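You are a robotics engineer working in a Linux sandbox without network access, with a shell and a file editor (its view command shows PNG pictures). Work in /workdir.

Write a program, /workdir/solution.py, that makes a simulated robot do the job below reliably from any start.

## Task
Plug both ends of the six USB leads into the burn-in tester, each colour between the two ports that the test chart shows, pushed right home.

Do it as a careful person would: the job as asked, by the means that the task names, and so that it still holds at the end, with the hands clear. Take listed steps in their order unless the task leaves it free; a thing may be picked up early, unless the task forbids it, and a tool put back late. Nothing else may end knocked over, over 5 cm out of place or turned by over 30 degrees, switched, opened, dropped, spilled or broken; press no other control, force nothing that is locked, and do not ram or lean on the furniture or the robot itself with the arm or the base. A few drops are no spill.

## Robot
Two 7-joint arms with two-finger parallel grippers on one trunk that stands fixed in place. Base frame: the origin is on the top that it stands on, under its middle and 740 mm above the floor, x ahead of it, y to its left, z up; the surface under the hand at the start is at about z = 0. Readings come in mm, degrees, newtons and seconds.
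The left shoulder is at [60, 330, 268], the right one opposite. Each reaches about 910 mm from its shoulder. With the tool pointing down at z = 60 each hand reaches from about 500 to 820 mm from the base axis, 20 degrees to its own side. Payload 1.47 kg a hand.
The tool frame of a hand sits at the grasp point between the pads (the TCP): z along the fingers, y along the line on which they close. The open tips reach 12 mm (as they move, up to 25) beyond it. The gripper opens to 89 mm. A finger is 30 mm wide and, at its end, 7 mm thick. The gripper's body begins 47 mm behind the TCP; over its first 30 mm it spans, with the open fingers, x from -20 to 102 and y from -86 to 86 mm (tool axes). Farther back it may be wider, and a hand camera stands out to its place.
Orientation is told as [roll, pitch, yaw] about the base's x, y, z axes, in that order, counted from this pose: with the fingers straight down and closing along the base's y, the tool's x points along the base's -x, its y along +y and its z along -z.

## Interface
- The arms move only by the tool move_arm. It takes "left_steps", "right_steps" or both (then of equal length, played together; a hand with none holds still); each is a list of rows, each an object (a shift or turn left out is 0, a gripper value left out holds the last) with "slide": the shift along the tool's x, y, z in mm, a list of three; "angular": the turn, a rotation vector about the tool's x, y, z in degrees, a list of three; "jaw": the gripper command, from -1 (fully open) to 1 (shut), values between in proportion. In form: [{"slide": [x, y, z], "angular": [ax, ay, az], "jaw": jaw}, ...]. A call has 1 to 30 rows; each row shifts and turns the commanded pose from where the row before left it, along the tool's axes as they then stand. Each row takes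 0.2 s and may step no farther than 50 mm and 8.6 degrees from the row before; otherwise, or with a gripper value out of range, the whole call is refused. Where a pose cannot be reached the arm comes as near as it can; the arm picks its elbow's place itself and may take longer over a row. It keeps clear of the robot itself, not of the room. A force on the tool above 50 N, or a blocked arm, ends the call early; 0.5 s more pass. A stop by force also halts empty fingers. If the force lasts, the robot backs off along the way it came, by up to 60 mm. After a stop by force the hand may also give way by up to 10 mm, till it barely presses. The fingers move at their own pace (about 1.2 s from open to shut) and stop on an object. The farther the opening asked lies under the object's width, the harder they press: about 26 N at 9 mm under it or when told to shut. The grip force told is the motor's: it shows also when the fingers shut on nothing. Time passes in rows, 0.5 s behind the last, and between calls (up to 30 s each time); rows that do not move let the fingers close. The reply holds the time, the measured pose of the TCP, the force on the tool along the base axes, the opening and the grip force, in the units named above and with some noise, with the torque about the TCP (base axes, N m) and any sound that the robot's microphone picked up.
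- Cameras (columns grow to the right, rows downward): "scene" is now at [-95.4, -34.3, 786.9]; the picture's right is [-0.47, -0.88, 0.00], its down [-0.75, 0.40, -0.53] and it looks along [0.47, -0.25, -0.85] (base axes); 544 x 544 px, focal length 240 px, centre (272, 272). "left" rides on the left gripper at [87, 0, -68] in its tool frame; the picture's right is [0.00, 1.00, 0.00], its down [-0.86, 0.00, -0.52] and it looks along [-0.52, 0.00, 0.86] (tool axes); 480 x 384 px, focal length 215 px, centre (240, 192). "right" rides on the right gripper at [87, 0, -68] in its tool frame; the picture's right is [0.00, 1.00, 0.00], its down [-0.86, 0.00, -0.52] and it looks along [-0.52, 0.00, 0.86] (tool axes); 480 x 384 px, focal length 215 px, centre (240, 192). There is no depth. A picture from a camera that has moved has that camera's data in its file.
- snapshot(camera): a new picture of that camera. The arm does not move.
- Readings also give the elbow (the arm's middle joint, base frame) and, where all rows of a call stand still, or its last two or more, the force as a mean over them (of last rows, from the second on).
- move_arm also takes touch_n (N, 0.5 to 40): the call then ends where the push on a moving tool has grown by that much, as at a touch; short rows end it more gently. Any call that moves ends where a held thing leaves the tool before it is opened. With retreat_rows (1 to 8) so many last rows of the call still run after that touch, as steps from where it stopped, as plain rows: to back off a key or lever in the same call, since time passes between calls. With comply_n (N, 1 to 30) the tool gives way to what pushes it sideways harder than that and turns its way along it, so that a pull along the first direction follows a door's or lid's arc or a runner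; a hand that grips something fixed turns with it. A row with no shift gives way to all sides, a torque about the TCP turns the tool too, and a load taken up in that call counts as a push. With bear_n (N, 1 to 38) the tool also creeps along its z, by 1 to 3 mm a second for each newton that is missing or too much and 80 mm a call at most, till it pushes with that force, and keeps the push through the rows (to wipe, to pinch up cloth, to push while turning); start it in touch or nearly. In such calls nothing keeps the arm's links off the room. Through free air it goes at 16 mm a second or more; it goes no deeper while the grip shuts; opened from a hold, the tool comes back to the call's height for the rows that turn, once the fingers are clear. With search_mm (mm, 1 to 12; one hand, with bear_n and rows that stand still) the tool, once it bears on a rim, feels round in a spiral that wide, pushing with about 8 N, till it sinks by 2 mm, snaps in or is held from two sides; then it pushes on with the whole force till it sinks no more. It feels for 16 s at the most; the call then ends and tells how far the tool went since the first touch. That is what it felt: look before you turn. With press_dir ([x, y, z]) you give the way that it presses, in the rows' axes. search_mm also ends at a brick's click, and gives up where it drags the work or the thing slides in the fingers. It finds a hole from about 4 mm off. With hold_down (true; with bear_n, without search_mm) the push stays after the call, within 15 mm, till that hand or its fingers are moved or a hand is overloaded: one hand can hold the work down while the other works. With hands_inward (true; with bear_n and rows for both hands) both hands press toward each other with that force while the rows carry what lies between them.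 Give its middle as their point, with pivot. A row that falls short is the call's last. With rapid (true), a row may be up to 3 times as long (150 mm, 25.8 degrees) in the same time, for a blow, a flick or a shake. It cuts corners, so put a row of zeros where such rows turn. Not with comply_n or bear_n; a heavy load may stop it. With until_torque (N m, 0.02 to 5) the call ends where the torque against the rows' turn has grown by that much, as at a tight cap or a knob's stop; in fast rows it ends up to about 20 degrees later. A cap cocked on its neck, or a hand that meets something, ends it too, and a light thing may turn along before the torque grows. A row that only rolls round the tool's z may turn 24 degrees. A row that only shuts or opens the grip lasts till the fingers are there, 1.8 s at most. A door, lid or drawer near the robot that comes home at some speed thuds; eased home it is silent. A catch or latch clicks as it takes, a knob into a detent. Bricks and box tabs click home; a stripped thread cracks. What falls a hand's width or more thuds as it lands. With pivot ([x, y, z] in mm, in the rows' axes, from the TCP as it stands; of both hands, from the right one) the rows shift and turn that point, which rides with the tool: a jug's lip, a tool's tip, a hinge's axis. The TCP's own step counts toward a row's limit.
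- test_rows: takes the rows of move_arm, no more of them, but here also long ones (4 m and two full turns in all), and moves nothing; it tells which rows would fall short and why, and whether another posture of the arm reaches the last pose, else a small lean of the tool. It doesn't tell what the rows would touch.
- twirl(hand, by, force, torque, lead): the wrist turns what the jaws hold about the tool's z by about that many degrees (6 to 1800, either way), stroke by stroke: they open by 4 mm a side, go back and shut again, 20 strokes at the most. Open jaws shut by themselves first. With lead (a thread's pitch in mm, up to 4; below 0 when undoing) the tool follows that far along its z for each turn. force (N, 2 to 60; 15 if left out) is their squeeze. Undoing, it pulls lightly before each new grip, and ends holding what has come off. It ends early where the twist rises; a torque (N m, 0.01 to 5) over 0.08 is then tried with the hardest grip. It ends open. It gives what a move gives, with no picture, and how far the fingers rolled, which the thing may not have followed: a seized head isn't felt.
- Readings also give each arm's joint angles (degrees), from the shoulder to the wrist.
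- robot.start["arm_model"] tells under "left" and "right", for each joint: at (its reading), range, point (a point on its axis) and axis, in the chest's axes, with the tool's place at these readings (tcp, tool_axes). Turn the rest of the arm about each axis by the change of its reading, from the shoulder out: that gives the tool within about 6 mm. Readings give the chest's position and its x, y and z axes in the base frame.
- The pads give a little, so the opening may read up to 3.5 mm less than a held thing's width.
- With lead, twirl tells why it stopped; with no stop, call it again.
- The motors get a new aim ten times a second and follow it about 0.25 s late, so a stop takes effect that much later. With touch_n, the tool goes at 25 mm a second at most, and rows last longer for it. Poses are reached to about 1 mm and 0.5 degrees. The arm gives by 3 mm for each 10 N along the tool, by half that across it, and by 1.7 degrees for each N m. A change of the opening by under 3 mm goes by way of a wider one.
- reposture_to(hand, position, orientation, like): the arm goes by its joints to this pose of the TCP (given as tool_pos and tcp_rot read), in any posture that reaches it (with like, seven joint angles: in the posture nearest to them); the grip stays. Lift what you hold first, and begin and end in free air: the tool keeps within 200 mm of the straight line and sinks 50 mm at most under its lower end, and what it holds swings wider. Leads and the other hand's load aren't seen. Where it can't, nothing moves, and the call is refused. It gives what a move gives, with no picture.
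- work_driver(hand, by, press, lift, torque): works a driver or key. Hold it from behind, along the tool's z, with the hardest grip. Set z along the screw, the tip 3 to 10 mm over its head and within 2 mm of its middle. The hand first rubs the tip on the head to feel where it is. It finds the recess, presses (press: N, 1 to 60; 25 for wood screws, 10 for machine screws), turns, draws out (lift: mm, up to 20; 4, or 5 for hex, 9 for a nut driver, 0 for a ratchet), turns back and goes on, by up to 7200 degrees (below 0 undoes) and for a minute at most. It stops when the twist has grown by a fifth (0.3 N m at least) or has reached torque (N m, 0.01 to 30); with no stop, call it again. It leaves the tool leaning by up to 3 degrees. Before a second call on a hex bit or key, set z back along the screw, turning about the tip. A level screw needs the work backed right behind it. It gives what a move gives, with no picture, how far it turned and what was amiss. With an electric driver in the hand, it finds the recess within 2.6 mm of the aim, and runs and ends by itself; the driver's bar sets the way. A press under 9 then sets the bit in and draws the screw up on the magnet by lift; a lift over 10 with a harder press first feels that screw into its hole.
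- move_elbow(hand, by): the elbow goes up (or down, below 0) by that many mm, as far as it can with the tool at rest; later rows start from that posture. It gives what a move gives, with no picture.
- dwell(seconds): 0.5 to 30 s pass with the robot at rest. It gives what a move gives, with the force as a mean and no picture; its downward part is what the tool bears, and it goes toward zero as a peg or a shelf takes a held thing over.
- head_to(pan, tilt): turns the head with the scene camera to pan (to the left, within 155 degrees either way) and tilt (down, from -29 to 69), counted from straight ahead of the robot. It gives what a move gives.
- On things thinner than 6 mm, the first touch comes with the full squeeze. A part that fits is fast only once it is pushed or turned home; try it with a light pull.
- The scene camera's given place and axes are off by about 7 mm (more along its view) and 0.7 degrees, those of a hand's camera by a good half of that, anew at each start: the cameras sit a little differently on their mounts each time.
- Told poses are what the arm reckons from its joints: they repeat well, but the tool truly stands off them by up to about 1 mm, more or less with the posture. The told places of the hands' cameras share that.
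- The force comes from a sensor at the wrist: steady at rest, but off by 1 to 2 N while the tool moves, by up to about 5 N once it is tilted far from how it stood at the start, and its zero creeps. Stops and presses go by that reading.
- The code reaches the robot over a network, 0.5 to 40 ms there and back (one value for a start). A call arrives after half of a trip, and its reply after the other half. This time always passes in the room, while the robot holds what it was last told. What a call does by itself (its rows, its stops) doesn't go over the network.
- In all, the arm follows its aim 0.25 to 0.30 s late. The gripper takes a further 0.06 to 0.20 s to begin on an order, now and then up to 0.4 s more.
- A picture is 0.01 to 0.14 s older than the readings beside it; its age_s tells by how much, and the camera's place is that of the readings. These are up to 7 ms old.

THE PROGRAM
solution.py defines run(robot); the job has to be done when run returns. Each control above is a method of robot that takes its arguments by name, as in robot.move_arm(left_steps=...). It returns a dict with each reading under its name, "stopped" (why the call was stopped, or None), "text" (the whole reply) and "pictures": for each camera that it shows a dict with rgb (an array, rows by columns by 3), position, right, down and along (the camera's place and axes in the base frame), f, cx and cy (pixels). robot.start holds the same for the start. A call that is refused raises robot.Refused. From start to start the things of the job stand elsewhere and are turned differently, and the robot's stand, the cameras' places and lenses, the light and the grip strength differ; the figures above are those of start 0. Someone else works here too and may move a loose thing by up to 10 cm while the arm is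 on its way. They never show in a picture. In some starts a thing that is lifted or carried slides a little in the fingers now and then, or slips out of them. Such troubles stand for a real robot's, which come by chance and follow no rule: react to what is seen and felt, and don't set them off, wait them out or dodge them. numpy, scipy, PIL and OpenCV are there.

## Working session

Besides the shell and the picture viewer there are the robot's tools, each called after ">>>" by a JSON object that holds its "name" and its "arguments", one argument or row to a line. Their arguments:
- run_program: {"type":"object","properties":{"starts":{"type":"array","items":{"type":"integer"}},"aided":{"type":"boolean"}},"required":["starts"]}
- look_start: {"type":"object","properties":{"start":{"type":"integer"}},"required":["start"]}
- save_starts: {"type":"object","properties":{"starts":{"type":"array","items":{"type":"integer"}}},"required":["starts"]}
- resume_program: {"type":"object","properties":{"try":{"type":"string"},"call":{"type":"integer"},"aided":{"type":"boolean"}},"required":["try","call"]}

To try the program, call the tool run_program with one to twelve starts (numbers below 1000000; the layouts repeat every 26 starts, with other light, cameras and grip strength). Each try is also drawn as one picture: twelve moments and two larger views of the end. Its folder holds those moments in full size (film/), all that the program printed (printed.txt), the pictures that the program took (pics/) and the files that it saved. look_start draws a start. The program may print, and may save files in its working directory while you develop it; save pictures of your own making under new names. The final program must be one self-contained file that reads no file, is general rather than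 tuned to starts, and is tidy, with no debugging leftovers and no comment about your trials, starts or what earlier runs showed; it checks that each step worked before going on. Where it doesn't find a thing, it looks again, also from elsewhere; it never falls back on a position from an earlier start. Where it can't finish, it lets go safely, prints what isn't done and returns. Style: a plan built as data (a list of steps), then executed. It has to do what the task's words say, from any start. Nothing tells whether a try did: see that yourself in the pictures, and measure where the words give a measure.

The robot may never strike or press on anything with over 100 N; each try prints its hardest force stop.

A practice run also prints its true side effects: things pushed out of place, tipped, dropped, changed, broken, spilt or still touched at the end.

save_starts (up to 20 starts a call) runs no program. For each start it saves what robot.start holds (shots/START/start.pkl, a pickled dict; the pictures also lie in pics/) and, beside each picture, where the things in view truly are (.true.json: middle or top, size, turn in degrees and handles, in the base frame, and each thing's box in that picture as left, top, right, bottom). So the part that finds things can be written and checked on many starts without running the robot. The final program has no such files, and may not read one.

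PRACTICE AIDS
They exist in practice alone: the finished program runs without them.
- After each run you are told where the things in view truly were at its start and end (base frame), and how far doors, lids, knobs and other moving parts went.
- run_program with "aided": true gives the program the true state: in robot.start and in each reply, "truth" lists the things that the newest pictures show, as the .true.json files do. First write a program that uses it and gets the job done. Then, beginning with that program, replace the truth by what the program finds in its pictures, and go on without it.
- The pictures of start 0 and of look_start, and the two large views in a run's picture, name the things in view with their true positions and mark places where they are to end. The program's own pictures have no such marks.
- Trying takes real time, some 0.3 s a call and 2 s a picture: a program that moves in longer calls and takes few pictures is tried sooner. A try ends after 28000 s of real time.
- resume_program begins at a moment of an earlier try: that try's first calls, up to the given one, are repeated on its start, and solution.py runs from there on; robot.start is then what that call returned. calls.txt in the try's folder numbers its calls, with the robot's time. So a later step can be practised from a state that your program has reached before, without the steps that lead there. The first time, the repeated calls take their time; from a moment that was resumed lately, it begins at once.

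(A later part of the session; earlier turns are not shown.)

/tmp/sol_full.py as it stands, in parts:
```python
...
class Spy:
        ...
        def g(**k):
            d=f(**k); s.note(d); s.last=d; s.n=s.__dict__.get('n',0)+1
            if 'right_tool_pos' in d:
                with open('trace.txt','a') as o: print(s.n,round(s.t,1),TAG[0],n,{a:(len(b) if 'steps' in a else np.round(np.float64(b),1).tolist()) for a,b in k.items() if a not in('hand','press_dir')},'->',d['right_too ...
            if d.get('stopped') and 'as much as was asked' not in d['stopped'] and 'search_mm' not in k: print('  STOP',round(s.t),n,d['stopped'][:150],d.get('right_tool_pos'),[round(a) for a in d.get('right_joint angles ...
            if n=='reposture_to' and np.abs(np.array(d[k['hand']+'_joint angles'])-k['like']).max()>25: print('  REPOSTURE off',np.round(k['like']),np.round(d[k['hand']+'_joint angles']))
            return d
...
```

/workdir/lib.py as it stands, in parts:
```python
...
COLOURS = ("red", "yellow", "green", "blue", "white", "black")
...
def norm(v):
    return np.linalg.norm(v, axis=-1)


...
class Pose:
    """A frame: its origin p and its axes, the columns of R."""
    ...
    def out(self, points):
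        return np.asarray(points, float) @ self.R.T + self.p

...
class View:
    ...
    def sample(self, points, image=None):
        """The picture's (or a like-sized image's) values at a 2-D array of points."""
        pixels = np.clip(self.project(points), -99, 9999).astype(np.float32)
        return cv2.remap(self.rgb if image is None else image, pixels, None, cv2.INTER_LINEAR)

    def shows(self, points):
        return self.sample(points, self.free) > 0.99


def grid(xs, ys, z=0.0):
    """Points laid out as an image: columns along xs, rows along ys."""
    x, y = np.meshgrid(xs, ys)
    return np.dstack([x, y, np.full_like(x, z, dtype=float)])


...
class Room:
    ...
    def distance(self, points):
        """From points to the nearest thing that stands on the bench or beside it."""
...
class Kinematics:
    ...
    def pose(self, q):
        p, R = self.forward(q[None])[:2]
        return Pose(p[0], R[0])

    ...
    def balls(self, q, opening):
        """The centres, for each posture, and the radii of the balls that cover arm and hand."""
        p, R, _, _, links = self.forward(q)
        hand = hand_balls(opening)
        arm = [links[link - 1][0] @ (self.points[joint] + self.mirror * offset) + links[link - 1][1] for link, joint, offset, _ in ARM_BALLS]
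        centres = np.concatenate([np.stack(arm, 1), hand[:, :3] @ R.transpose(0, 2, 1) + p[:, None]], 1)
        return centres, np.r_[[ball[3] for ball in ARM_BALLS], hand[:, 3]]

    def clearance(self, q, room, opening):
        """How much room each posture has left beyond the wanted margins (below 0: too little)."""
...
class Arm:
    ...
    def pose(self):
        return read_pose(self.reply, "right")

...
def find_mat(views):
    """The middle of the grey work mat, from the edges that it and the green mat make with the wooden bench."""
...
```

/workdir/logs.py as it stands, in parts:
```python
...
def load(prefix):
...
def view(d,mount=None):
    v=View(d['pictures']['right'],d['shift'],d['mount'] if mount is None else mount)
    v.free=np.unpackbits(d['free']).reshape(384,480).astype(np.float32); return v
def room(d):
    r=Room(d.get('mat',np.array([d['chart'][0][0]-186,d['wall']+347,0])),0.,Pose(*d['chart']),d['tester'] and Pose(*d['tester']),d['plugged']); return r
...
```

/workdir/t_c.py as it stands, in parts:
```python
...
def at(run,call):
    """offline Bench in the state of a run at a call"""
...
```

```bash
cd /workdir && cat t_c.py; cat logs.py; tail -25 runs/035_start119/printed.txt | cut -c1-200 | tail -3; ls runs/035_start119; cat src/p5_room.py
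```

```text
import pickle,sys,why,mock
import solution as S
from solution import *
def bench(n):
    D=pickle.load(open('tmp/layout%d.pkl'%n,'rb')); b=Bench(mock.Mock(S,pickle.load(open('shots/%d/start.pkl'%n,'rb'))))
    b.room.tester,b.room.chart,b.room.floor=Pose(*D['tester']),Pose(*D['chart']),0.; b.leads={c:Lead(*p) for c,p in D['paths'].items()}; b.stirred=set()
    b.columns={(c,k):k.labels.index(l) for k,ls in ((S.WIDE,'123456'),(S.SLIM,'CAEBFD')) for c,l in zip(S.COLOURS,ls)}; return b
if __name__=='__main__':
    b=bench(0); b.arm.grip(0); T=b.room.tester; print(b.mat)
    for sh in (-100,100):
        for w in carry_ways(b,T@Pose(sh*X)): print(sh,w.detail,why.why(S,b.arm,w.pose,w.legs))
        for tilt in (15,30,45):
            P=np.array([b.left.posture(end_grips(t,(tilt,0),18,up)[0]) for t in (T,T@Pose(sh*X)) for up in (0,220)]); c,r=b.left.model.balls(P,0); d=(replace(b.room,tester=None).distance(c)-r)[:,WRIST_BALLS]
            print(tilt,np.degrees(P[:,3]).round(),d.min(1).round(),d.argmin(1))
def at(run,call):
    """offline Bench in the state of a run at a call"""
    import re,logs
    n=int(run.split('start')[1]); b=bench(n%26); R=b.robot; b.left.get_ready()
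    lines=[l for l in open('runs/%s/trace.txt'%run) if int(l.split()[0])<=call]; l=lines[-1]; t=float(l.split()[1])
    d=[d for d in logs.load(run) if int(d['tag'].split()[-1])<=t][-1]
    b.room.tester,b.room.chart,b.room.plugged,b.room.mat=Pose(*d['tester']),Pose(*d['chart']),d['plugged'],d['mat']; b.mat=d['mat']
    R.q['right']=np.radians(eval(re.search(r' q (\[.*?\])',l).group(1))); R.w['right']=float(re.search(r' w ([\d.]+)',l).group(1)); R.aim['right']=R.K['right'].pose(R.q['right'])
    b.arm.reply=R.reply(); b.arm.aim=b.arm.pose; return b
import pickle,glob
from lib import *
def load(prefix):
    run=sorted(glob.glob('runs/%s'%prefix) or glob.glob('runs/%s*'%prefix))[-1]; L=[]
    with open(run+'/log.pkls','rb') as f:
        while True:
            try: L.append(pickle.load(f))
            except EOFError: break
    files=sorted(glob.glob(run+'/pics/*_right.png'),key=lambda f:int(f.split('/')[-1].split('_')[0]))[-len(L):]
    for d,f in zip(L,files):
        if d['pictures']['right']['rgb'] is None: d['pictures']['right']=Lazy(d['pictures']['right'],file=f)
    return L
class Lazy(dict):
    def __getitem__(s,k): return cv2.imread(s.get('file'))[...,::-1].copy() if k=='rgb' else s.get(k)
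def view(d,mount=None):
    v=View(d['pictures']['right'],d['shift'],d['mount'] if mount is None else mount)
    v.free=np.unpackbits(d['free']).reshape(384,480).astype(np.float32); return v
def room(d):
    r=Room(d.get('mat',np.array([d['chart'][0][0]-186,d['wall']+347,0])),0.,Pose(*d['chart']),d['tester'] and Pose(*d['tester']),d['plugged']); return r
def save(f,im): cv2.imwrite(f,np.clip(im[...,::-1] if im.ndim==3 else im,0,255).astype(np.uint8))
np.set_printoptions(precision=1, suppress=True, linewidth=200)
Not done: the blue lead is not plugged in at both ends.
Not done: the white lead is not plugged in at both ends.
Not done: the black lead is not plugged in at both ends.
calls.txt
film
film.png
log.pkls
notes.txt
pics
printed.txt
solution.py
trace.txt
def find_mat(views):
    """The middle of the grey work mat, from the edges that it and the green mat make with the wooden bench."""
    step, (depth, width) = 3.0, MAT_SIZE / 2
    xs, ys = np.arange(-150, 900, step), np.arange(-1100, 900, step)
    x, y, _ = np.moveaxis(grid(np.arange(-210, 210.1, step), np.arange(-600, 600.1, step)), -1, 0)
    wood = (y > -width - 54) & ~((np.abs(x) < depth) & ((np.abs(y) < width) | (y > width + 22)))
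    pattern, scores = np.gradient(cv2.GaussianBlur(wood.astype(np.float32), (0, 0), 1.5)), 0
    for view in views:
        rgb = view.sample(grid(xs, ys)) + 10
        shown = cv2.erode(view.sample(grid(xs, ys), view.free), np.ones((7, 7)))
        warmth = cv2.GaussianBlur(np.log(rgb[..., 0] / rgb[..., 2]), (0, 0), 1)
        for slope, wanted in zip(np.gradient(warmth), pattern):
            scores = scores + cv2.matchTemplate(np.clip(slope, -0.15, 0.15) * shown, wanted, cv2.TM_CCORR)
    score, (column, row) = peak(scores)
    return np.array([xs[0] + 210 + column * step, ys[0] + 600 + row * step, 0.0]), score


CHART_COLUMNS = (np.arange(6) - 2.5) * 61.0
CHART_ROWS = {WIDE: (244.0, 221.5), SLIM: (134.0, 155.0)}    # heights of a row's labels and of its coloured blocks


def chart_pose(foot, angle=0.0):
    return Pose(foot, turn(Z, angle - 90) @ turn(X, 90 - CHART_LEAN))


def find_chart(view, near):
    """The chart's pose, from its two rows of labels, and how well they match (0 to 1)."""
    ink = np.zeros((640, 1440), np.uint8)
    for kind, (height, _) in CHART_ROWS.items():
        for u, label in zip(CHART_COLUMNS, kind.labels):
            strokes = [np.int32((np.array(stroke) * 1.22 + (u + 180, height - 106)) * 4) for stroke in GLYPHS[label]]
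            cv2.polylines(ink, strokes, False, 255, 15)
    ink = cv2.GaussianBlur(ink.astype(np.float32), (0, 0), 6)[::8, ::8]
    rows = np.flatnonzero(ink.max(1) > 20)
    points, found = grid(np.arange(-300, 300, 2.0), 106 + 2.0 * rows), []
    for back in np.arange(-60, 61, 2.0):
        for angle in np.arange(-8, 8.1, 1.0):
            pose = chart_pose(near + back * X, angle)
            light = view.sample(pose.out(points)).max(2) + 10
            score, (column, _) = peak(cv2.matchTemplate(-light / cv2.blur(light, (31, 1)), ink[rows], cv2.TM_CCOEFF_NORMED))
            found.append((pose.shifted(pose.R[:, 0] * (2 * column - 120)), score))
    return max(found, key=lambda pair: pair[1])


def read_chart(view, chart):
    """For each colour and kind of plug the column of its port, or None if the picture leaves a doubt."""
    inks = np.log([(1.5, 0.38, 0.36), (1.6, 1.3, 0.45), (0.38, 0.9, 0.48), (0.38, 0.62, 1.1), (1.6, 1.5, 1.45), (0.33, 0.32, 0.32)])
    ports = {}
    for kind, (label_height, height) in CHART_ROWS.items():
        patch = grid(np.arange(-5, 5.1), np.arange(-1.5, 1.6))
        blocks = [chart.out(patch + (u, height, 0)) for u in CHART_COLUMNS]
        grounds = [chart.out(patch + (u + 24, label_height, 0)) for u in CHART_COLUMNS]
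        if not all(view.shows(points).all() for points in blocks + grounds):
            return None
        seen = np.log([view.sample(a).mean((0, 1)) / view.sample(b).mean((0, 1)) + 0.05 for a, b in zip(blocks, grounds)])
        unlike = norm(inks[:, None] - seen)
        columns = linear_sum_assignment(unlike)[1]
        if (unlike.argmin(0)[columns] != np.arange(6)).any():
            return None
        ports.update({(colour, kind): int(column) for colour, column in zip(COLOURS, columns)})
    return ports
```

```bash
cd /workdir && export OMP_NUM_THREADS=1 OPENBLAS_NUM_THREADS=1 && cat > t1.py <<'E'
from t_c import *
import json,glob
b=at('035_start119',143); m=b.arm.model; print(b.mat,b.room.wall_y)
for q in ([34,-30,-71,114,152,-78,158],[36,-27,-69,99,155,-91,154],[28,-12,-72,89,168,-95,138],[9,-5,-61,88,175,-95,130]):
    q=np.radians([q]); c,r=m.balls(q,22)
    print(m.clearance(q,b.room,22)); d=b.room.distance(c)[0]-r
    for i in np.argsort(d)[:4]: print('  ',i,c[0,i],r[i],d[i])
    print('  wrist',c[0,13:20].round().tolist())
t=json.load(open(glob.glob('shots/15/pics/*scene.true.json')[0]))
for x in (t if isinstance(t,list) else t['things']): 
    if 'plug' not in x['name'] and 'lead' not in x['name']: print({k:x[k] for k in x if k in('name','centre','size')})
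E
python t1.py; ls runs/035_start119/film
```

```text
[ 291.7 -354.3    0. ] -701.2881494760513
[1.9]
   16 [ 269.5 -641.4  527.1] 44.0 15.866233707216452
   30 [ 199.7 -649.   336.4] 19.0 33.29501523678948
   31 [ 199.6 -647.3  361.4] 20.0 34.00765405548441
   17 [ 202.2 -605.9  546.8] 44.0 51.4225658736151
  wrist [[146.0, -576.0, 557.0], [221.0, -576.0, 543.0], [295.0, -593.0, 528.0], [269.0, -641.0, 527.0], [202.0, -606.0, 547.0], [203.0, -605.0, 487.0], [203.0, -605.0, 437.0]]
[0.2]
   16 [ 269.  -643.1  615.2] 44.0 14.18907800790521
   30 [ 200.6 -649.3  425. ] 19.0 32.95261239679894
   31 [ 200.7 -647.3  450. ] 20.0 33.96399782792389
   17 [ 204.  -603.7  634.9] 44.0 53.63016165881197
  wrist [[147.0, -569.0, 613.0], [223.0, -574.0, 614.0], [298.0, -596.0, 615.0], [269.0, -643.0, 615.0], [204.0, -604.0, 635.0], [204.0, -604.0, 575.0], [204.0, -604.0, 525.0]]
[1.8]
   16 [ 271.6 -641.5  661.6] 44.0 15.808279050696797
   30 [ 213.3 -634.3  472.4] 19.0 47.97817092321691
   31 [ 213.6 -632.2  497.4] 20.0 49.04782741981842
   15 [ 310.2 -602.3  661.1] 42.0 56.96400383034779
  wrist [[170.0, -542.0, 651.0], [243.0, -564.0, 655.0], [310.0, -602.0, 661.0], [272.0, -641.0, 662.0], [218.0, -588.0, 682.0], [217.0, -588.0, 622.0], [216.0, -588.0, 572.0]]
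[-1.1]
   16 [ 267.7 -644.4  665.6] 44.0 12.931776137072347
   15 [ 311.2 -610.7  665. ] 42.0 48.575046820637226
   30 [ 216.5 -629.6  476.5] 19.0 52.65704040564049
   31 [ 217.  -627.7  501.5] 20.0 53.62092327423795
  wrist [[181.0, -532.0, 655.0], [250.0, -564.0, 659.0], [311.0, -611.0, 665.0], [268.0, -644.0, 666.0], [221.0, -584.0, 686.0], [221.0, -584.0, 626.0], [220.0, -584.0, 576.0]]
{'name': 'test chart', 'centre': [569.0, -349.0, 133.0], 'size': [420.0, 193.0, 265.0]}
{'name': 'small round bulb', 'centre': [415.0, -1.0, 44.0], 'size': [45.0, 45.0, 73.0]}
{'name': 'burn-in tester', 'centre': [271.0, -329.0, 26.0], 'size': [240.0, 120.0, 50.0]}
{'name': 'heat guard', 'centre': [275.0, -1.0, 24.0], 'size': [40.0, 40.0, 32.0]}
{'name': 'lamp parts block', 'centre': [345.0, -1.0, 14.0], 'size': [54.0, 200.0, 28.0]}
00_0s.png
01_25s.png
02_37s.png
03_54s.png
04_72s.png
05_89s.png
06_101s.png
07_124s.png
08_149s.png
09_175s.png
10_199s.png
11_233s.png
```

View /workdir/runs/035_start119/film.png

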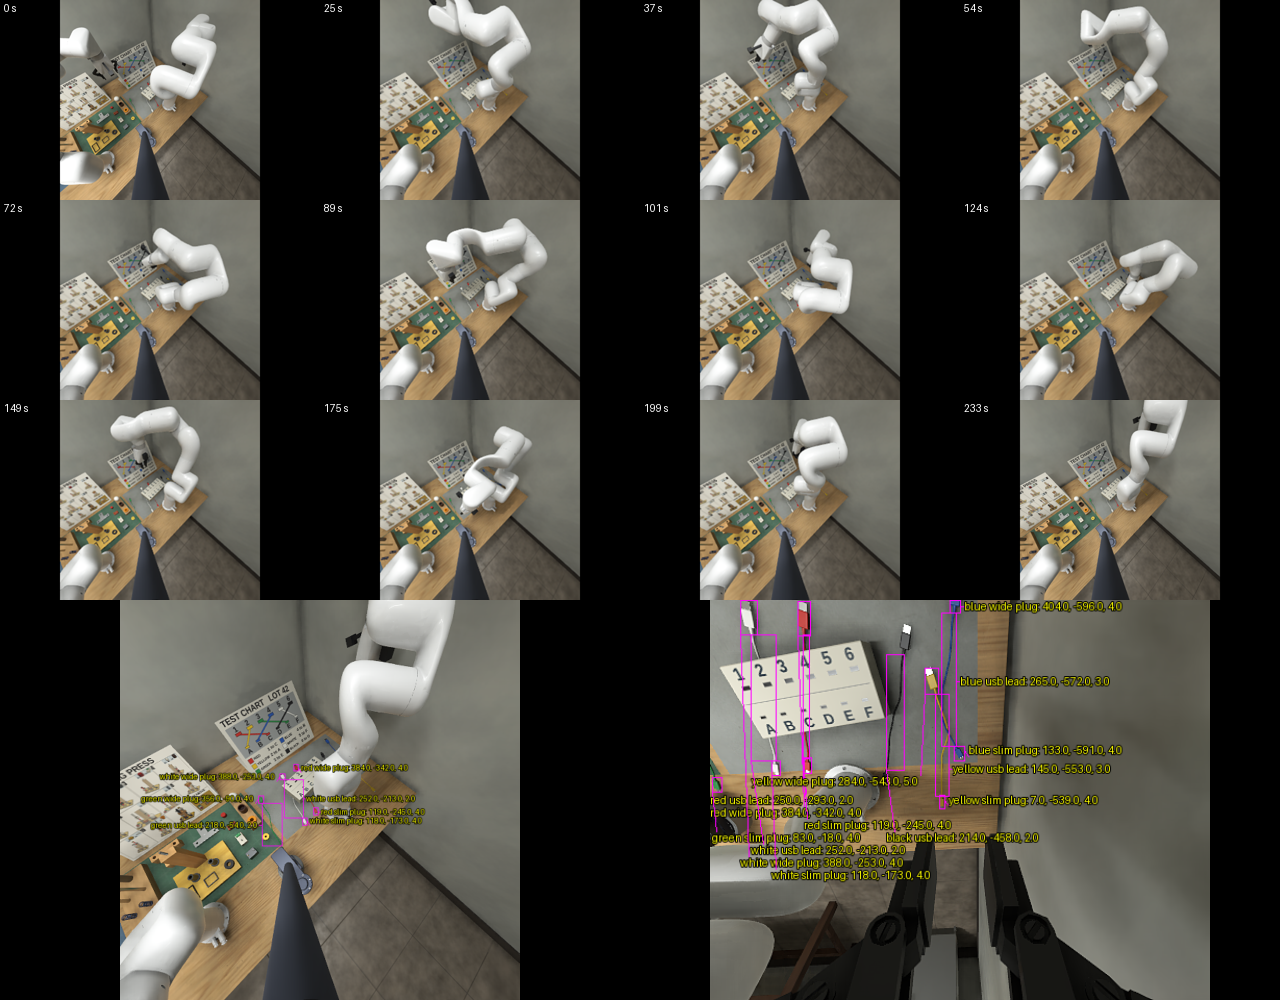

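```bash
cd /workdir && export OMP_NUM_THREADS=1 OPENBLAS_NUM_THREADS=1 && cat > t1.py <<'E'
import logs,glob
from logs import *
for run in ['035_start119','035_start108','035_start110','035_start113','035_start104','035_start117']:
    L=logs.load(run); out=[]
    for i,d in enumerate(L[:24]):
        v=view(d); mat=d['mat']
        if v.pose.p[1]>mat[1]-100: continue
        ys=np.arange(-380,-270,1.)+mat[1]; P=grid(np.arange(-60,60,4.)+v.pose.p[0],ys)
        if not v.shows(P).all(): continue
        rgb=v.sample(P).mean(1)+10; w=np.log(rgb[:,0]/rgb[:,2]); g=np.gradient(w)
        out.append((round(ys[g.argmax()]-mat[1]),round(ys[g.argmin()]-mat[1])))
    print(run,mat,out)
E
python t1.py; grep -h "leant" runs/0[23]*/trace.txt | grep -v "yellow lead: draw" | sed -E 's/\{.(position|right_steps|left_steps)[^}]*\}//' | cut -c1-330 | head -30
```

```text
035_start119 [ 291.7 -354.3    0. ] [(-335, -279), (-334, -278), (-334, -278), (-334, -279), (-334, -278), (-334, -278)]
035_start108 [ 282.7 -442.8    0. ] [(-342, -288), (-343, -287), (-343, -288), (-343, -288), (-343, -287), (-343, -288)]
035_start110 [ 331.1 -398.8    0. ] [(-335, -293), (-335, -281), (-335, -279)]
035_start113 [ 338.3 -143.5    0. ] [(-340, -285), (-340, -285), (-341, -286), (-340, -285), (-340, -285), (-341, -286)]
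035_start104 [ 387.7 -346.1    0. ] [(-340, -284), (-340, -284), (-340, -285)]
035_start117 [ 315.  -302.4    0. ] [(-332, -277), (-332, -277), (-332, -277)]
60 90.6 tester move_arm  -> [252.8, -685.8, 67.6] [1.6, -14.8, 179.6] q [-45, 9, -11, 136, -16, 44, -43] F [0.0, -23.6, -10.9] w 0.0 L [266.1, -433.1, 79.3] [3.6, 34.6, -2.3] 42.0 [70, 55, 8, 77, 28, 9, 47]   {'the left wrist leant on something, up to 43 N': '', 'hardest press of base, trunk or arm so far': '42 N'}
62 92.0 tester move_arm  -> [253.9, -686.6, 66.8] [1.6, -14.8, 179.7] q [-45, 9, -11, 135, -16, 44, -43] F [-2.0, -20.5, -1.3] w 0.0 L [265.9, -433.4, 79.5] [-1.4, 31.8, 5.8] 41.7 [69, 55, 9, 77, 28, 9, 47]   {'the left wrist leant on something, up to 30 N': '', 'hardest press of base, trunk or arm so far': '42 N'}
64 93.4 tester move_arm  -> [254.1, -687.2, 65.4] [0.6, -15.0, -179.7] q [-45, 10, -11, 134, -16, 45, -45] F [-1.7, -6.6, 3.0] w 0.0 L [268.4, -430.3, 82.8] [0.1, 3.6, 0.1] 37.5 [68, 54, 12, 79, 29, 5, 45]   {'the left wrist leant on something, up to 35 N': '', 'hardest press of base, trunk or arm so far': '42 N'}
65 94.3 tester move_arm  -> [254.4, -689.1, 61.7] [0.0, -15.2, -179.4] q [-45, 11, -11, 134, -15, 45, -45] F [-0.2, 0.0, -0.1] w 0.0 L [266.3, -425.7, 82.4] [-0.6, 0.9, 1.3] 37.2 [67, 54, 13, 81, 29, 4, 44]   {'the left wrist leant on something, up to 35 N': '', 'hardest press of base, trunk or arm so far': '42 N'}
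66 95.3 tester move_arm  -> [254.5, -695.1, 62.3] [0.0, -15.2, -179.4] q [-46, 11, -11, 133, -15, 45, -46] F [0.0, -0.1, -0.3] w 0.0 L [263.1, -420.4, 82.1] [-0.3, 0.7, 1.1] 37.2 [66, 53, 14, 83, 29, 2, 43]   {'the left wrist leant on something, up to 33 N': '', 'hardest press of base, trunk or arm so far': '42 N'}
67 96.2 tester move_arm  -> [254.0, -695.6, 62.2] [0.1, -15.1, -179.5] q [-46, 11, -11, 133, -15, 45, -46] F [-0.1, 0.1, -0.2] w 0.0 L [263.6, -418.3, 79.5] [-0.4, 1.0, 1.2] 37.2 [66, 53, 14, 83, 31, 3, 42]  stopped in row 1 (right hand): the arm was blocked (upper arm on the other arm); the commanded pose is now the measured on
143 215.8 yellow lead: pick it up reposture_to  -> [204.9, -604.2, 280.2] [-0.3, 0.3, 174.5] q [34, -30, -71, 114, 152, -78, 158] F [-0.2, 0.5, 0.1] w 22.1  stopped (right hand): the arm was blocked; the commanded pose is now the measured one {'the right wrist leant on something, up to 26 N': '', 'stops so far': 1}
```

```bash
cd /workdir && export OMP_NUM_THREADS=1 OPENBLAS_NUM_THREADS=1 && cat runs/035_start108/printed.txt | cut -c1-200; grep -v "held\|hang\|take" runs/035_start108/notes.txt | cut -c1-160; cat show.py; python show.py 035_start108 3 1.0 -9 -7 -6 -3 -2 -1
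```

```text
red lead: get the tester out of the way: there is no place for the tester 704
red lead: get the tester out of the way: there is no place for the tester 744
red lead: get the tester out of the way: there is no place for the tester 771
red lead: get the tester out of the way: there is no place for the tester 798
red lead: get the tester out of the way: there is no place for the tester 836
red lead: get the tester out of the way: there is no place for the tester 863
Not done: the red lead is not plugged in at both ends.
slide [60. 60. -0.] [False  True] (20, 20, -15)
  [-0.  4.] [-3.  5.] [-31.  27.] 0.0 
  [0. 1.] [-2.  5.] [-31.  30.] -0.0 
  [-1.  4.] [-1.  8.] [-26.  35.] -0.4 
  [-1.  3.] [-1. -1.] [-26.  33.] -0.2 
slid [ 1.  -0.9  0. ] 1
black lying 0.66 0.4 [0.1 0.3 1.6] t90 [-0.  0.  1.]
refused it found no way there; nothing moved [ 16.  -2. -63. 115. -73. -26.  40.] [  6. -16. -36. 122. -32.   7.   9.] [ 581. -645.  466.] [ 566. -628.  484.]
black wide 3.9 12.1 ['snap'] [-0.2  0.8]
black slim -1.2 4.8 ['snap'] [-0.9  0.5]
white drag 1.1 [ 197. -243.   26.] [ 0.  0. -1.] [200.  40.   0.] -> [ 248. -217.    4.] call 222
white lying 0.55 0.3 [1.2 0.3 1.9] t90 [-0. -0.  1.]
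white wide 0.7 11.7 ['snap'] [0.2 1.3]
white slim -1.2 4.6 ['snap'] [ 0.7 -1. ]
yellow lying 0.64 0.34 [ 1.3 -0.1  1.8] t90 [-0.  0.  1.]
yellow wide 2.5 12.8 ['snap'] [ 0.6 -0.4]
yellow slim 0.3 6.6 ['snap'] [-0.1 -0.3]
blue lying 0.72 0.37 [0.9 0.3 2. ] t90 [ 0. -0.  1.]
blue wide 0.8 12.0 ['snap'] [0.2 0.3]
blue slim -0.4 6.4 ['snap'] [-0.1 -0.9]
green drag 0.7 [ 142. -174.   27.] [-0.   0.1 -1. ] [120.   0.   0.] -> [ 205. -172.    4.] call 513
green lying 0.65 0.32 [ 1.  -0.1  1.5] t90 [0. 0. 1.]
refused it found no way there; nothing moved [-45.  14.  90. 125. 110. -41. -94.] [-42. -10.  72. 131.  77.  -5. -82.] [ 518. -161.  236.] [ 588. -132.  302.]
green wide 3.4 11.9 ['snap'] [-0.3 -0.5]
green slim 0.1 6.0 ['snap'] [0.6 0. ]
slide [  18. -165.   -2.] [ True False] (27, 4, -15)
  [-0.  3.] [0. 1.] [-28.  28.] 0.0 
  [-0.  3.] [0. 2.] [-28.  30.] -0.1 
  [2. 1.] [-2.  7.] [-43.  29.] -0.4 
  [2. 0.] [ 2. -3.] [-32.  21.] -0.2 
  [2. 0.] [2. 0.] [-42.  24.] -0.4 
  [2. 0.] [ 4. -1.] [-37.  22.] -0.3 
slid [ 1.9 -0.6  1.5] 1
slide [-75. 109.   1.] [False  True] (27, 4, -15)
  [1. 0.] [-3. 10.] [-33.  28.] 0.0 
  [1. 0.] [-0.  2.] [-30.  26.] -0.1 
  [-2.  4.] [-5.  8.] [-26.  37.] 0.1 
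  [-1.  4.] [-1.  0.] [-26.  34.] -0.0 
slid [-1.1  5.6 -0.3] 1
empty [(np.float64(-19.0), np.float64(-24.0)), (np.float64(-19.0), np.float64(-24.0)), (np.float64(-19.0), np.float64(-24.0))]
import sys
from logs import *
L=load(sys.argv[1])
cols=int(sys.argv[2]);s=float(sys.argv[3]); idx=[]
for a in sys.argv[4:]:
    if ':' in a: i,j=a.split(':'); idx+=list(range(len(L)))[int(i or 0):int(j) if j else None]
    elif a.lstrip('-').isdigit(): idx.append(int(a)%len(L))
    else: idx+=[k for k,d in enumerate(L) if a in d['tag']]
ims=[]
for k in idx or range(len(L)):
    d=L[k];im=d['pictures']['right']['rgb'][...,::-1].copy()
    im=cv2.resize(im,(int(480*s),int(384*s)),interpolation=cv2.INTER_CUBIC if s>=1 else cv2.INTER_AREA)
    cv2.putText(im,f"{k} {d['tag']}",(3,14),0,.5,(255,0,255),1); ims.append(im)
while len(ims)%cols: ims.append(ims[0]*0)
cv2.imwrite('tmp/a.png',np.vstack([np.hstack(ims[i:i+cols]) for i in range(0,len(ims),cols)]))
```

View /workdir/tmp/a.png

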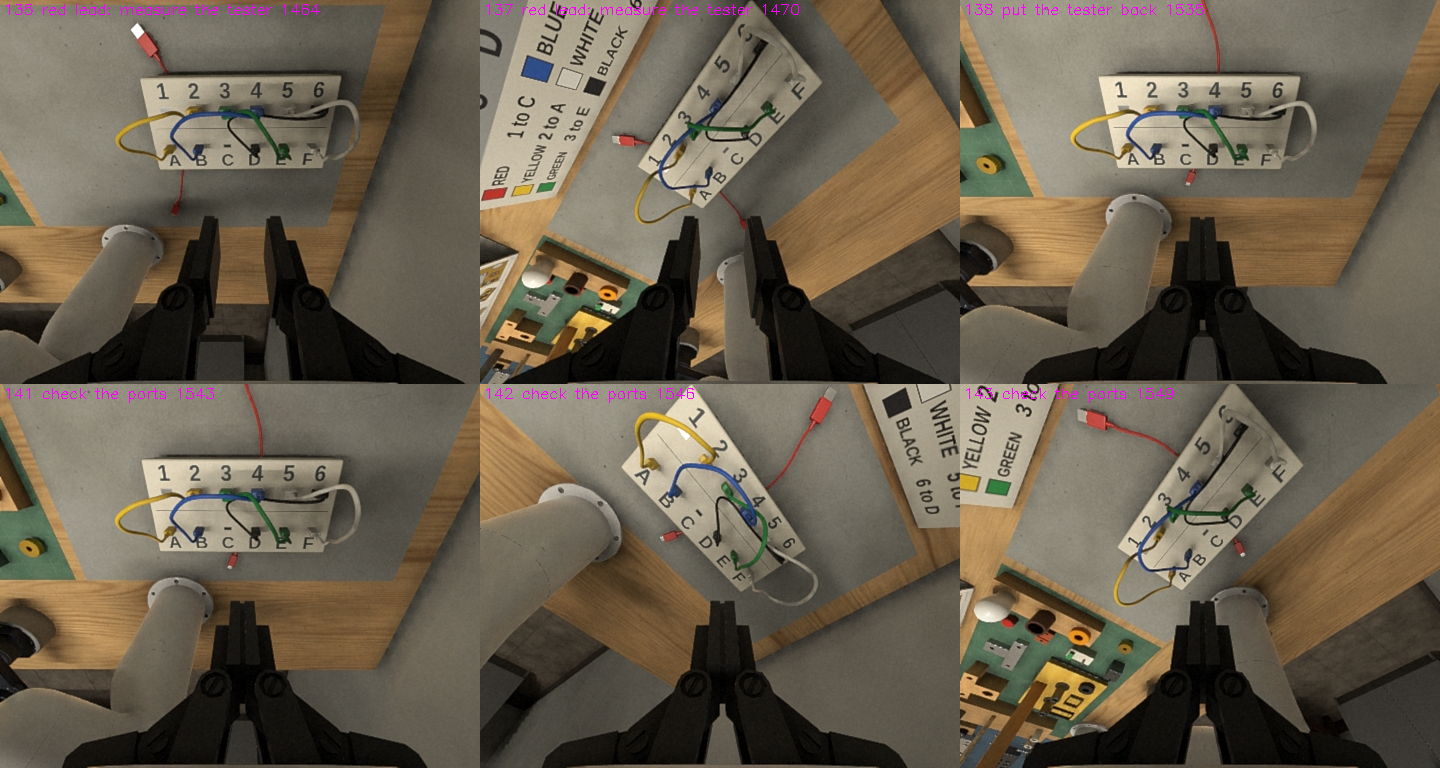

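```bash
cd /workdir && export OMP_NUM_THREADS=1 OPENBLAS_NUM_THREADS=1 && cat > t_ride.py <<'E'
import logs,glob,sys
from logs import *
for run in sorted(sum((glob.glob('runs/%s*'%a) for a in sys.argv[1:]),[])):
    L=logs.load(run.split('/')[-1]); state={}; phases=[]; last=None
    for d in L:
        if d['tester'] is None: continue
        T=Pose(*d['tester'])
        tt={t['name']:np.array(t['centre']) for t in d['truth'] or []}
        p=tt.get('burn-in tester')
        if p is not None and (last is None or norm(p-last)>15): phases.append(dict(p=p,first={},last=dict(phases[-1]['last']) if phases else {},tag=d['tag'])); 
        if p is not None: last=p
        if phases:
            phases[-1]['T']=T
            for k,v in tt.items(): phases[-1]['first'].setdefault(k,v); phases[-1]['last'][k]=v
    for a,b in zip(phases,phases[1:]):
        out=[]
        for c in COLOURS:
            ks=[c+' slim plug',c+' usb lead',c+' wide plug']; ax=a['T'].R[:,0]
            if all(k in a['last'] and k in b['first'] for k in ks) and a['last'][ks[1]][2]<15:
                u0=[round((a['last'][k]-a['p'])@ax) for k in ks]; mv=[round((b['first'][k]-a['last'][k])@ax) for k in ks]
                if abs(u0[1])<135: out.append('%s u%s moved%s'%(c,u0,mv))
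        print(run[5:],b['tag'][:28],round((b['p']-a['p'])@a['T'].R[:,0]),out)
E
python t_ride.py 031 033 034 035; cat t_pl.py
```

```text
031_start104 green lead: push the wide pl -28 ['red u[-62, -56, -51] moved[0, 0, 0]', 'black u[97, 53, 8] moved[0, 0, 0]']
031_start104 black lead: get the tester o -70 ['red u[-20, -29, -35] moved[0, 0, 0]', 'black u[139, 83, 27] moved[0, 0, 0]']
031_start107 black lead: get the tester o -45 ['black u[190, 134, 105] moved[0, 0, 0]']
031_start107 red lead: get the tester out 54 ['red u[-116, -123, -76] moved[0, 0, 0]']
031_start116 red lead: get the tester out 23 ['red u[-21, -101, -173] moved[0, 0, 0]']
031_start117 red lead: get the tester out 64 ['red u[-66, -62, -55] moved[0, 0, 0]']
031_start120 black lead: get the tester o -80 ['black u[159, 80, 1] moved[0, 0, 0]']
031_start124 red lead: pick it up 881 137 ['red u[-62, -37, -10] moved[0, 0, 0]']
from t_c import *
n,c=int(sys.argv[1]),sys.argv[2]
b=bench(n); b.left.get_ready(); b.arm.grip(OPEN); w=Plugging(b,c); T=b.room.tester
for o in list(b.leads):
    if o!=c and b.leads[o].gap_to(T)>-2: del b.leads[o]; b.room.plugged+=[Plugging(b,o).port_place(k) for k in (WIDE,SLIM)]
print(n,c,'mat',b.mat[:2],'T',T.p[:2],round(heading(T.R[:,0])),{o:T.into(l.path[[0,34,-1]])[:,:2].round().tolist() for o,l in b.leads.items()})
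P=w.tester_places(); al=range(-240,241,30); print('    ',''.join('%5d'%a for a in al))
for ahead in range(105,-46,-30):
    s=''
    for a in al:
        p=T.shifted(a*T.R[:,0]+ahead*X); r=replace(b.room,tester=p)
        if b.leads[c].gap_to(p)<5: s+='    .'; continue
        s+=' '+('-' if any(p.gap(o)[0]<1 for o in P) else 'x')+('-' if b.arm.could_enter(slide_ways(b,p),b.room,0) else 'S')+('-' if b.arm.could_enter(w.back_ways(r),w.low_station(r)[1]) else 'B')+('-' if b.arm.could_enter(w.looking_ways(r),w.high_station(r)[1]) else 'L')
    print('%4d'%ahead,s,flush=True)Traceback (most recent call last):
  File "/workdir/t_ride.py", line 4, in <module>
    L=logs.load(run.split('/')[-1]); state={}; phases=[]; last=None
  File "/workdir/logs.py", line 5, in load
    with open(run+'/log.pkls','rb') as f:
         ~~~~^^^^^^^^^^^^^^^^^^^^^^
FileNotFoundError: [Errno 2] No such file or directory: 'runs/033_start117/log.pkls'
```

```bash
cd /workdir && export OMP_NUM_THREADS=1 OPENBLAS_NUM_THREADS=1 && python t_ride.py 034 035; cat > t1.py <<'E'
import logs
from logs import *
L=load('035_start108'); last=None
for i,d in enumerate(L):
    tt={t['name']:t['centre'] for t in d['truth'] or [] if 'red' in t['name'] or 'tester' in t['name']}
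    if len(tt)==4 and tt!=last: print(i,d['tag'],tt); last=tt
E
python t1.py
```

```text
034_start107 red lead: get the tester out 40 []
034_start117 red lead: get the tester out 18 ['red u[-51, -64, -71] moved[0, 0, 0]']
034_start117 red lead: get the tester out 36 ['red u[-57, -56, -95] moved[0, 0, 0]']
034_start117 red lead: get the tester out -16 ['red u[-95, -104, -132] moved[0, 0, 0]']
034_start117 red lead: get the tester out 78 ['red u[-78, -95, -119] moved[0, 0, 0]']
035_start104 black lead: get the tester o -124 ['red u[-48, -59, -63] moved[0, 0, 0]', 'black u[110, 52, -1] moved[0, 0, 0]']
035_start104 red lead: pick it up 970 243 ['red u[74, 66, 63] moved[0, 0, 0]']
035_start108 black lead: get the tester o -59 ['red u[-25, -55, -83] moved[0, 0, 0]', 'black u[108, 115, 122] moved[0, 0, 0]']
035_start108 red lead: get the tester out 168 ['red u[40, 72, 46] moved[0, 0, 0]']
035_start113 black lead: pick it up 1159 -45 ['red u[-26, -65, -90] moved[0, 0, 0]', 'black u[198, 111, 85] moved[0, 0, 0]']
035_start113 red lead: pick it up 1484 147 ['red u[18, -17, -46] moved[0, 0, 0]']
035_start117 red lead: get the tester out 95 ['red u[-40, -4, -48] moved[0, 0, 0]']
035_start117 red lead: get the tester out 51 ['red u[-89, -50, -115] moved[0, 0, 0]']
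035_start117 red lead: get the tester out -248 ['red u[-139, -105, -167] moved[0, 0, 0]']
4 measure the tester 35 {'red usb lead': [269.0, -394.0, 2.0], 'red wide plug': [408.0, -364.0, 4.0], 'red slim plug': [133.0, -424.0, 4.0], 'burn-in tester': [246.0, -448.0, 26.0]}
15 black lead: get the tester out of the way 176 {'red usb lead': [269.0, -393.0, 2.0], 'red wide plug': [409.0, -364.0, 5.0], 'red slim plug': [133.0, -424.0, 4.0], 'burn-in tester': [304.0, -389.0, 26.0]}
32 white lead: bring the slim plug within reach 399 {'red usb lead': [269.0, -393.0, 2.0], 'red wide plug': [408.0, -364.0, 5.0], 'red slim plug': [133.0, -424.0, 4.0], 'burn-in tester': [305.0, -388.0, 26.0]}
47 yellow lead: pick it up 579 {'red usb lead': [269.0, -393.0, 2.0], 'red wide plug': [408.0, -363.0, 5.0], 'red slim plug': [133.0, -424.0, 4.0], 'burn-in tester': [305.0, -388.0, 26.0]}
55 blue lead: get the tester out of the way 707 {'red usb lead': [269.0, -393.0, 2.0], 'red wide plug': [408.0, -363.0, 5.0], 'red slim plug': [133.0, -424.0, 4.0], 'burn-in tester': [305.0, -390.0, 26.0]}
69 green lead: bring the slim plug within reach 918 {'red usb lead': [269.0, -393.0, 2.0], 'red wide plug': [408.0, -363.0, 5.0], 'red slim plug': [133.0, -424.0, 4.0], 'burn-in tester': [306.0, -390.0, 26.0]}
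87 red lead: get the tester out of the way 1210 {'red usb lead': [287.0, -461.0, 2.0], 'red wide plug': [419.0, -434.0, 4.0], 'red slim plug': [152.0, -431.0, 4.0], 'burn-in tester': [322.0, -557.0, 26.0]}
```

```bash
cd /workdir && export OMP_NUM_THREADS=1 OPENBLAS_NUM_THREADS=1; cat ed.py; cat > t1.py <<'E'
import logs,glob,time
from logs import *
for run in sorted(glob.glob('runs/03[145]*')):
    L=logs.load(run[5:]); mat=L[0]['mat']; vs=[view(d) for d in L if 'find the leads' in d['tag']]; cs=[view(d,L[-1]['mount']) for d in L[:9] if 'the tester' in d['tag']]
    t=time.time(); m,s=find_mat(vs); m2,s2=find_mat(cs); out=[]
    for v in vs:
        if v.pose.p[1]>mat[1]-100: continue
        ys=np.arange(-380,-270,1.)+mat[1]; P=grid(np.arange(-60,60,4.)+v.pose.p[0],ys)
        if not v.shows(P).all(): continue
        rgb=v.sample(P).mean(1)+10; w=np.log(rgb[:,0]/rgb[:,2]); g=np.gradient(w)
        out.append((round(ys[g.argmax()]-m[1]),round(ys[g.argmin()]-m[1])))
    print(run,(m-mat)[:2],round(s,1),(m2-mat)[:2],round(s2,1),out[:1],(L[-1]['chart'][0]-m)[:2],round(time.time()-t,1))
E
python t1.py
```

```text
import glob
def sub(name,*pairs):
    f,=glob.glob('/workdir/src/%s*.py'%name) if '.' not in name else ['/workdir/'+name]; s=open(f).read()
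    for a,b in zip(pairs[::2],pairs[1::2]):
        if isinstance(a,tuple): i=s.index(a[0]); j=s.index(a[1],i) if a[1] else len(s); s=s[:i]+b+s[j:]
        else:
            assert s.count(a)==1,(name,s.count(a),a[:60]); s=s.replace(a,b)
    open(f,'w').write(s)
runs/031_start104 [-5.1 -1.3] 205.8 [-5.9 -0.5] 226.7 [(-338, -283)] [183.1  59.3] 0.3
runs/031_start105 [-2.3  1.5] 206.2 [-3.5  2.3] 214.2 [(-339, -284)] [194.3   2.5] 0.3
runs/031_start107 [0.2 2.8] 212.2 [-0.2  3.4] 252.5 [(-338, -283)] [185.8  -2.8] 0.3
runs/031_start110 [0.4 3. ] 175.1 [-0.2  2.6] 192.7 [(-338, -296)] [181.4 -13. ] 0.3
runs/031_start114 [-4.6  2.6] 219.4 [-6.   2.7] 237.5 [(-338, -283)] [187.3  67.4] 0.3
runs/031_start115 [-3.2  2.5] 217.7 [-3.5  3.1] 260.2 [(-338, -283)] [189.2  11.5] 0.3
runs/031_start116 [-3.   0.5] 216.1 [-3.7  1. ] 236.5 [(-338, -283)] [185.8  67.5] 0.3
runs/031_start117 [15.9  6.3] 180.4 [15.7  6.2] 238.6 [(-338, -283)] [182.7  27.7] 0.3
runs/031_start120 [-0. -1.] 217.4 [-1.6 -0.8] 223.1 [(-339, -284)] [185.5 -31. ] 0.3
runs/031_start124 [3.2 0.1] 210.5 [2.1 0.3] 238.9 [(-338, -283)] [187.8 -54.1] 0.3
runs/034_start107 [-0.5  3.2] 208.8 [-0.9  4.1] 251.2 [(-337, -283)] [186.5  -3.2] 0.3
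runs/034_start115 [-3.5  2.4] 215.6 [-3.8  2.9] 256.1 [(-338, -283)] [189.5  11.6] 0.3
runs/034_start117 [15.9  5.9] 179.3 [15.6  5.9] 235.7 [(-338, -283)] [182.1  26.1] 0.3
runs/035_start104 [-5.  -1.3] 207.2 [-5.9 -0.7] 227.6 [(-339, -283)] [183.   59.3] 0.3
runs/035_start108 [-0.4 -4.4] 184.3 [-1.3 -4.3] 197.1 [(-338, -284)] [182.4 -19.6] 0.3
runs/035_start110 [0.8 2.5] 172.4 [0.3 2.3] 191.0 [(-338, -296)] [181.  -12.5] 0.3
runs/035_start113 [-5.  -2.2] 217.5 [-7.  -1.9] 237.3 [(-338, -283)] [193.  -87.8] 0.4
runs/035_start117 [15.3  6.3] 180.3 [15.   6.8] 238.7 [(-338, -283)] [181.3  27.7] 0.3
runs/035_start119 [-6.7  5.7] 192.1 [-7.7  4.3] 189.8 [(-341, -285)] [190.7  -3.7] 0.3
```

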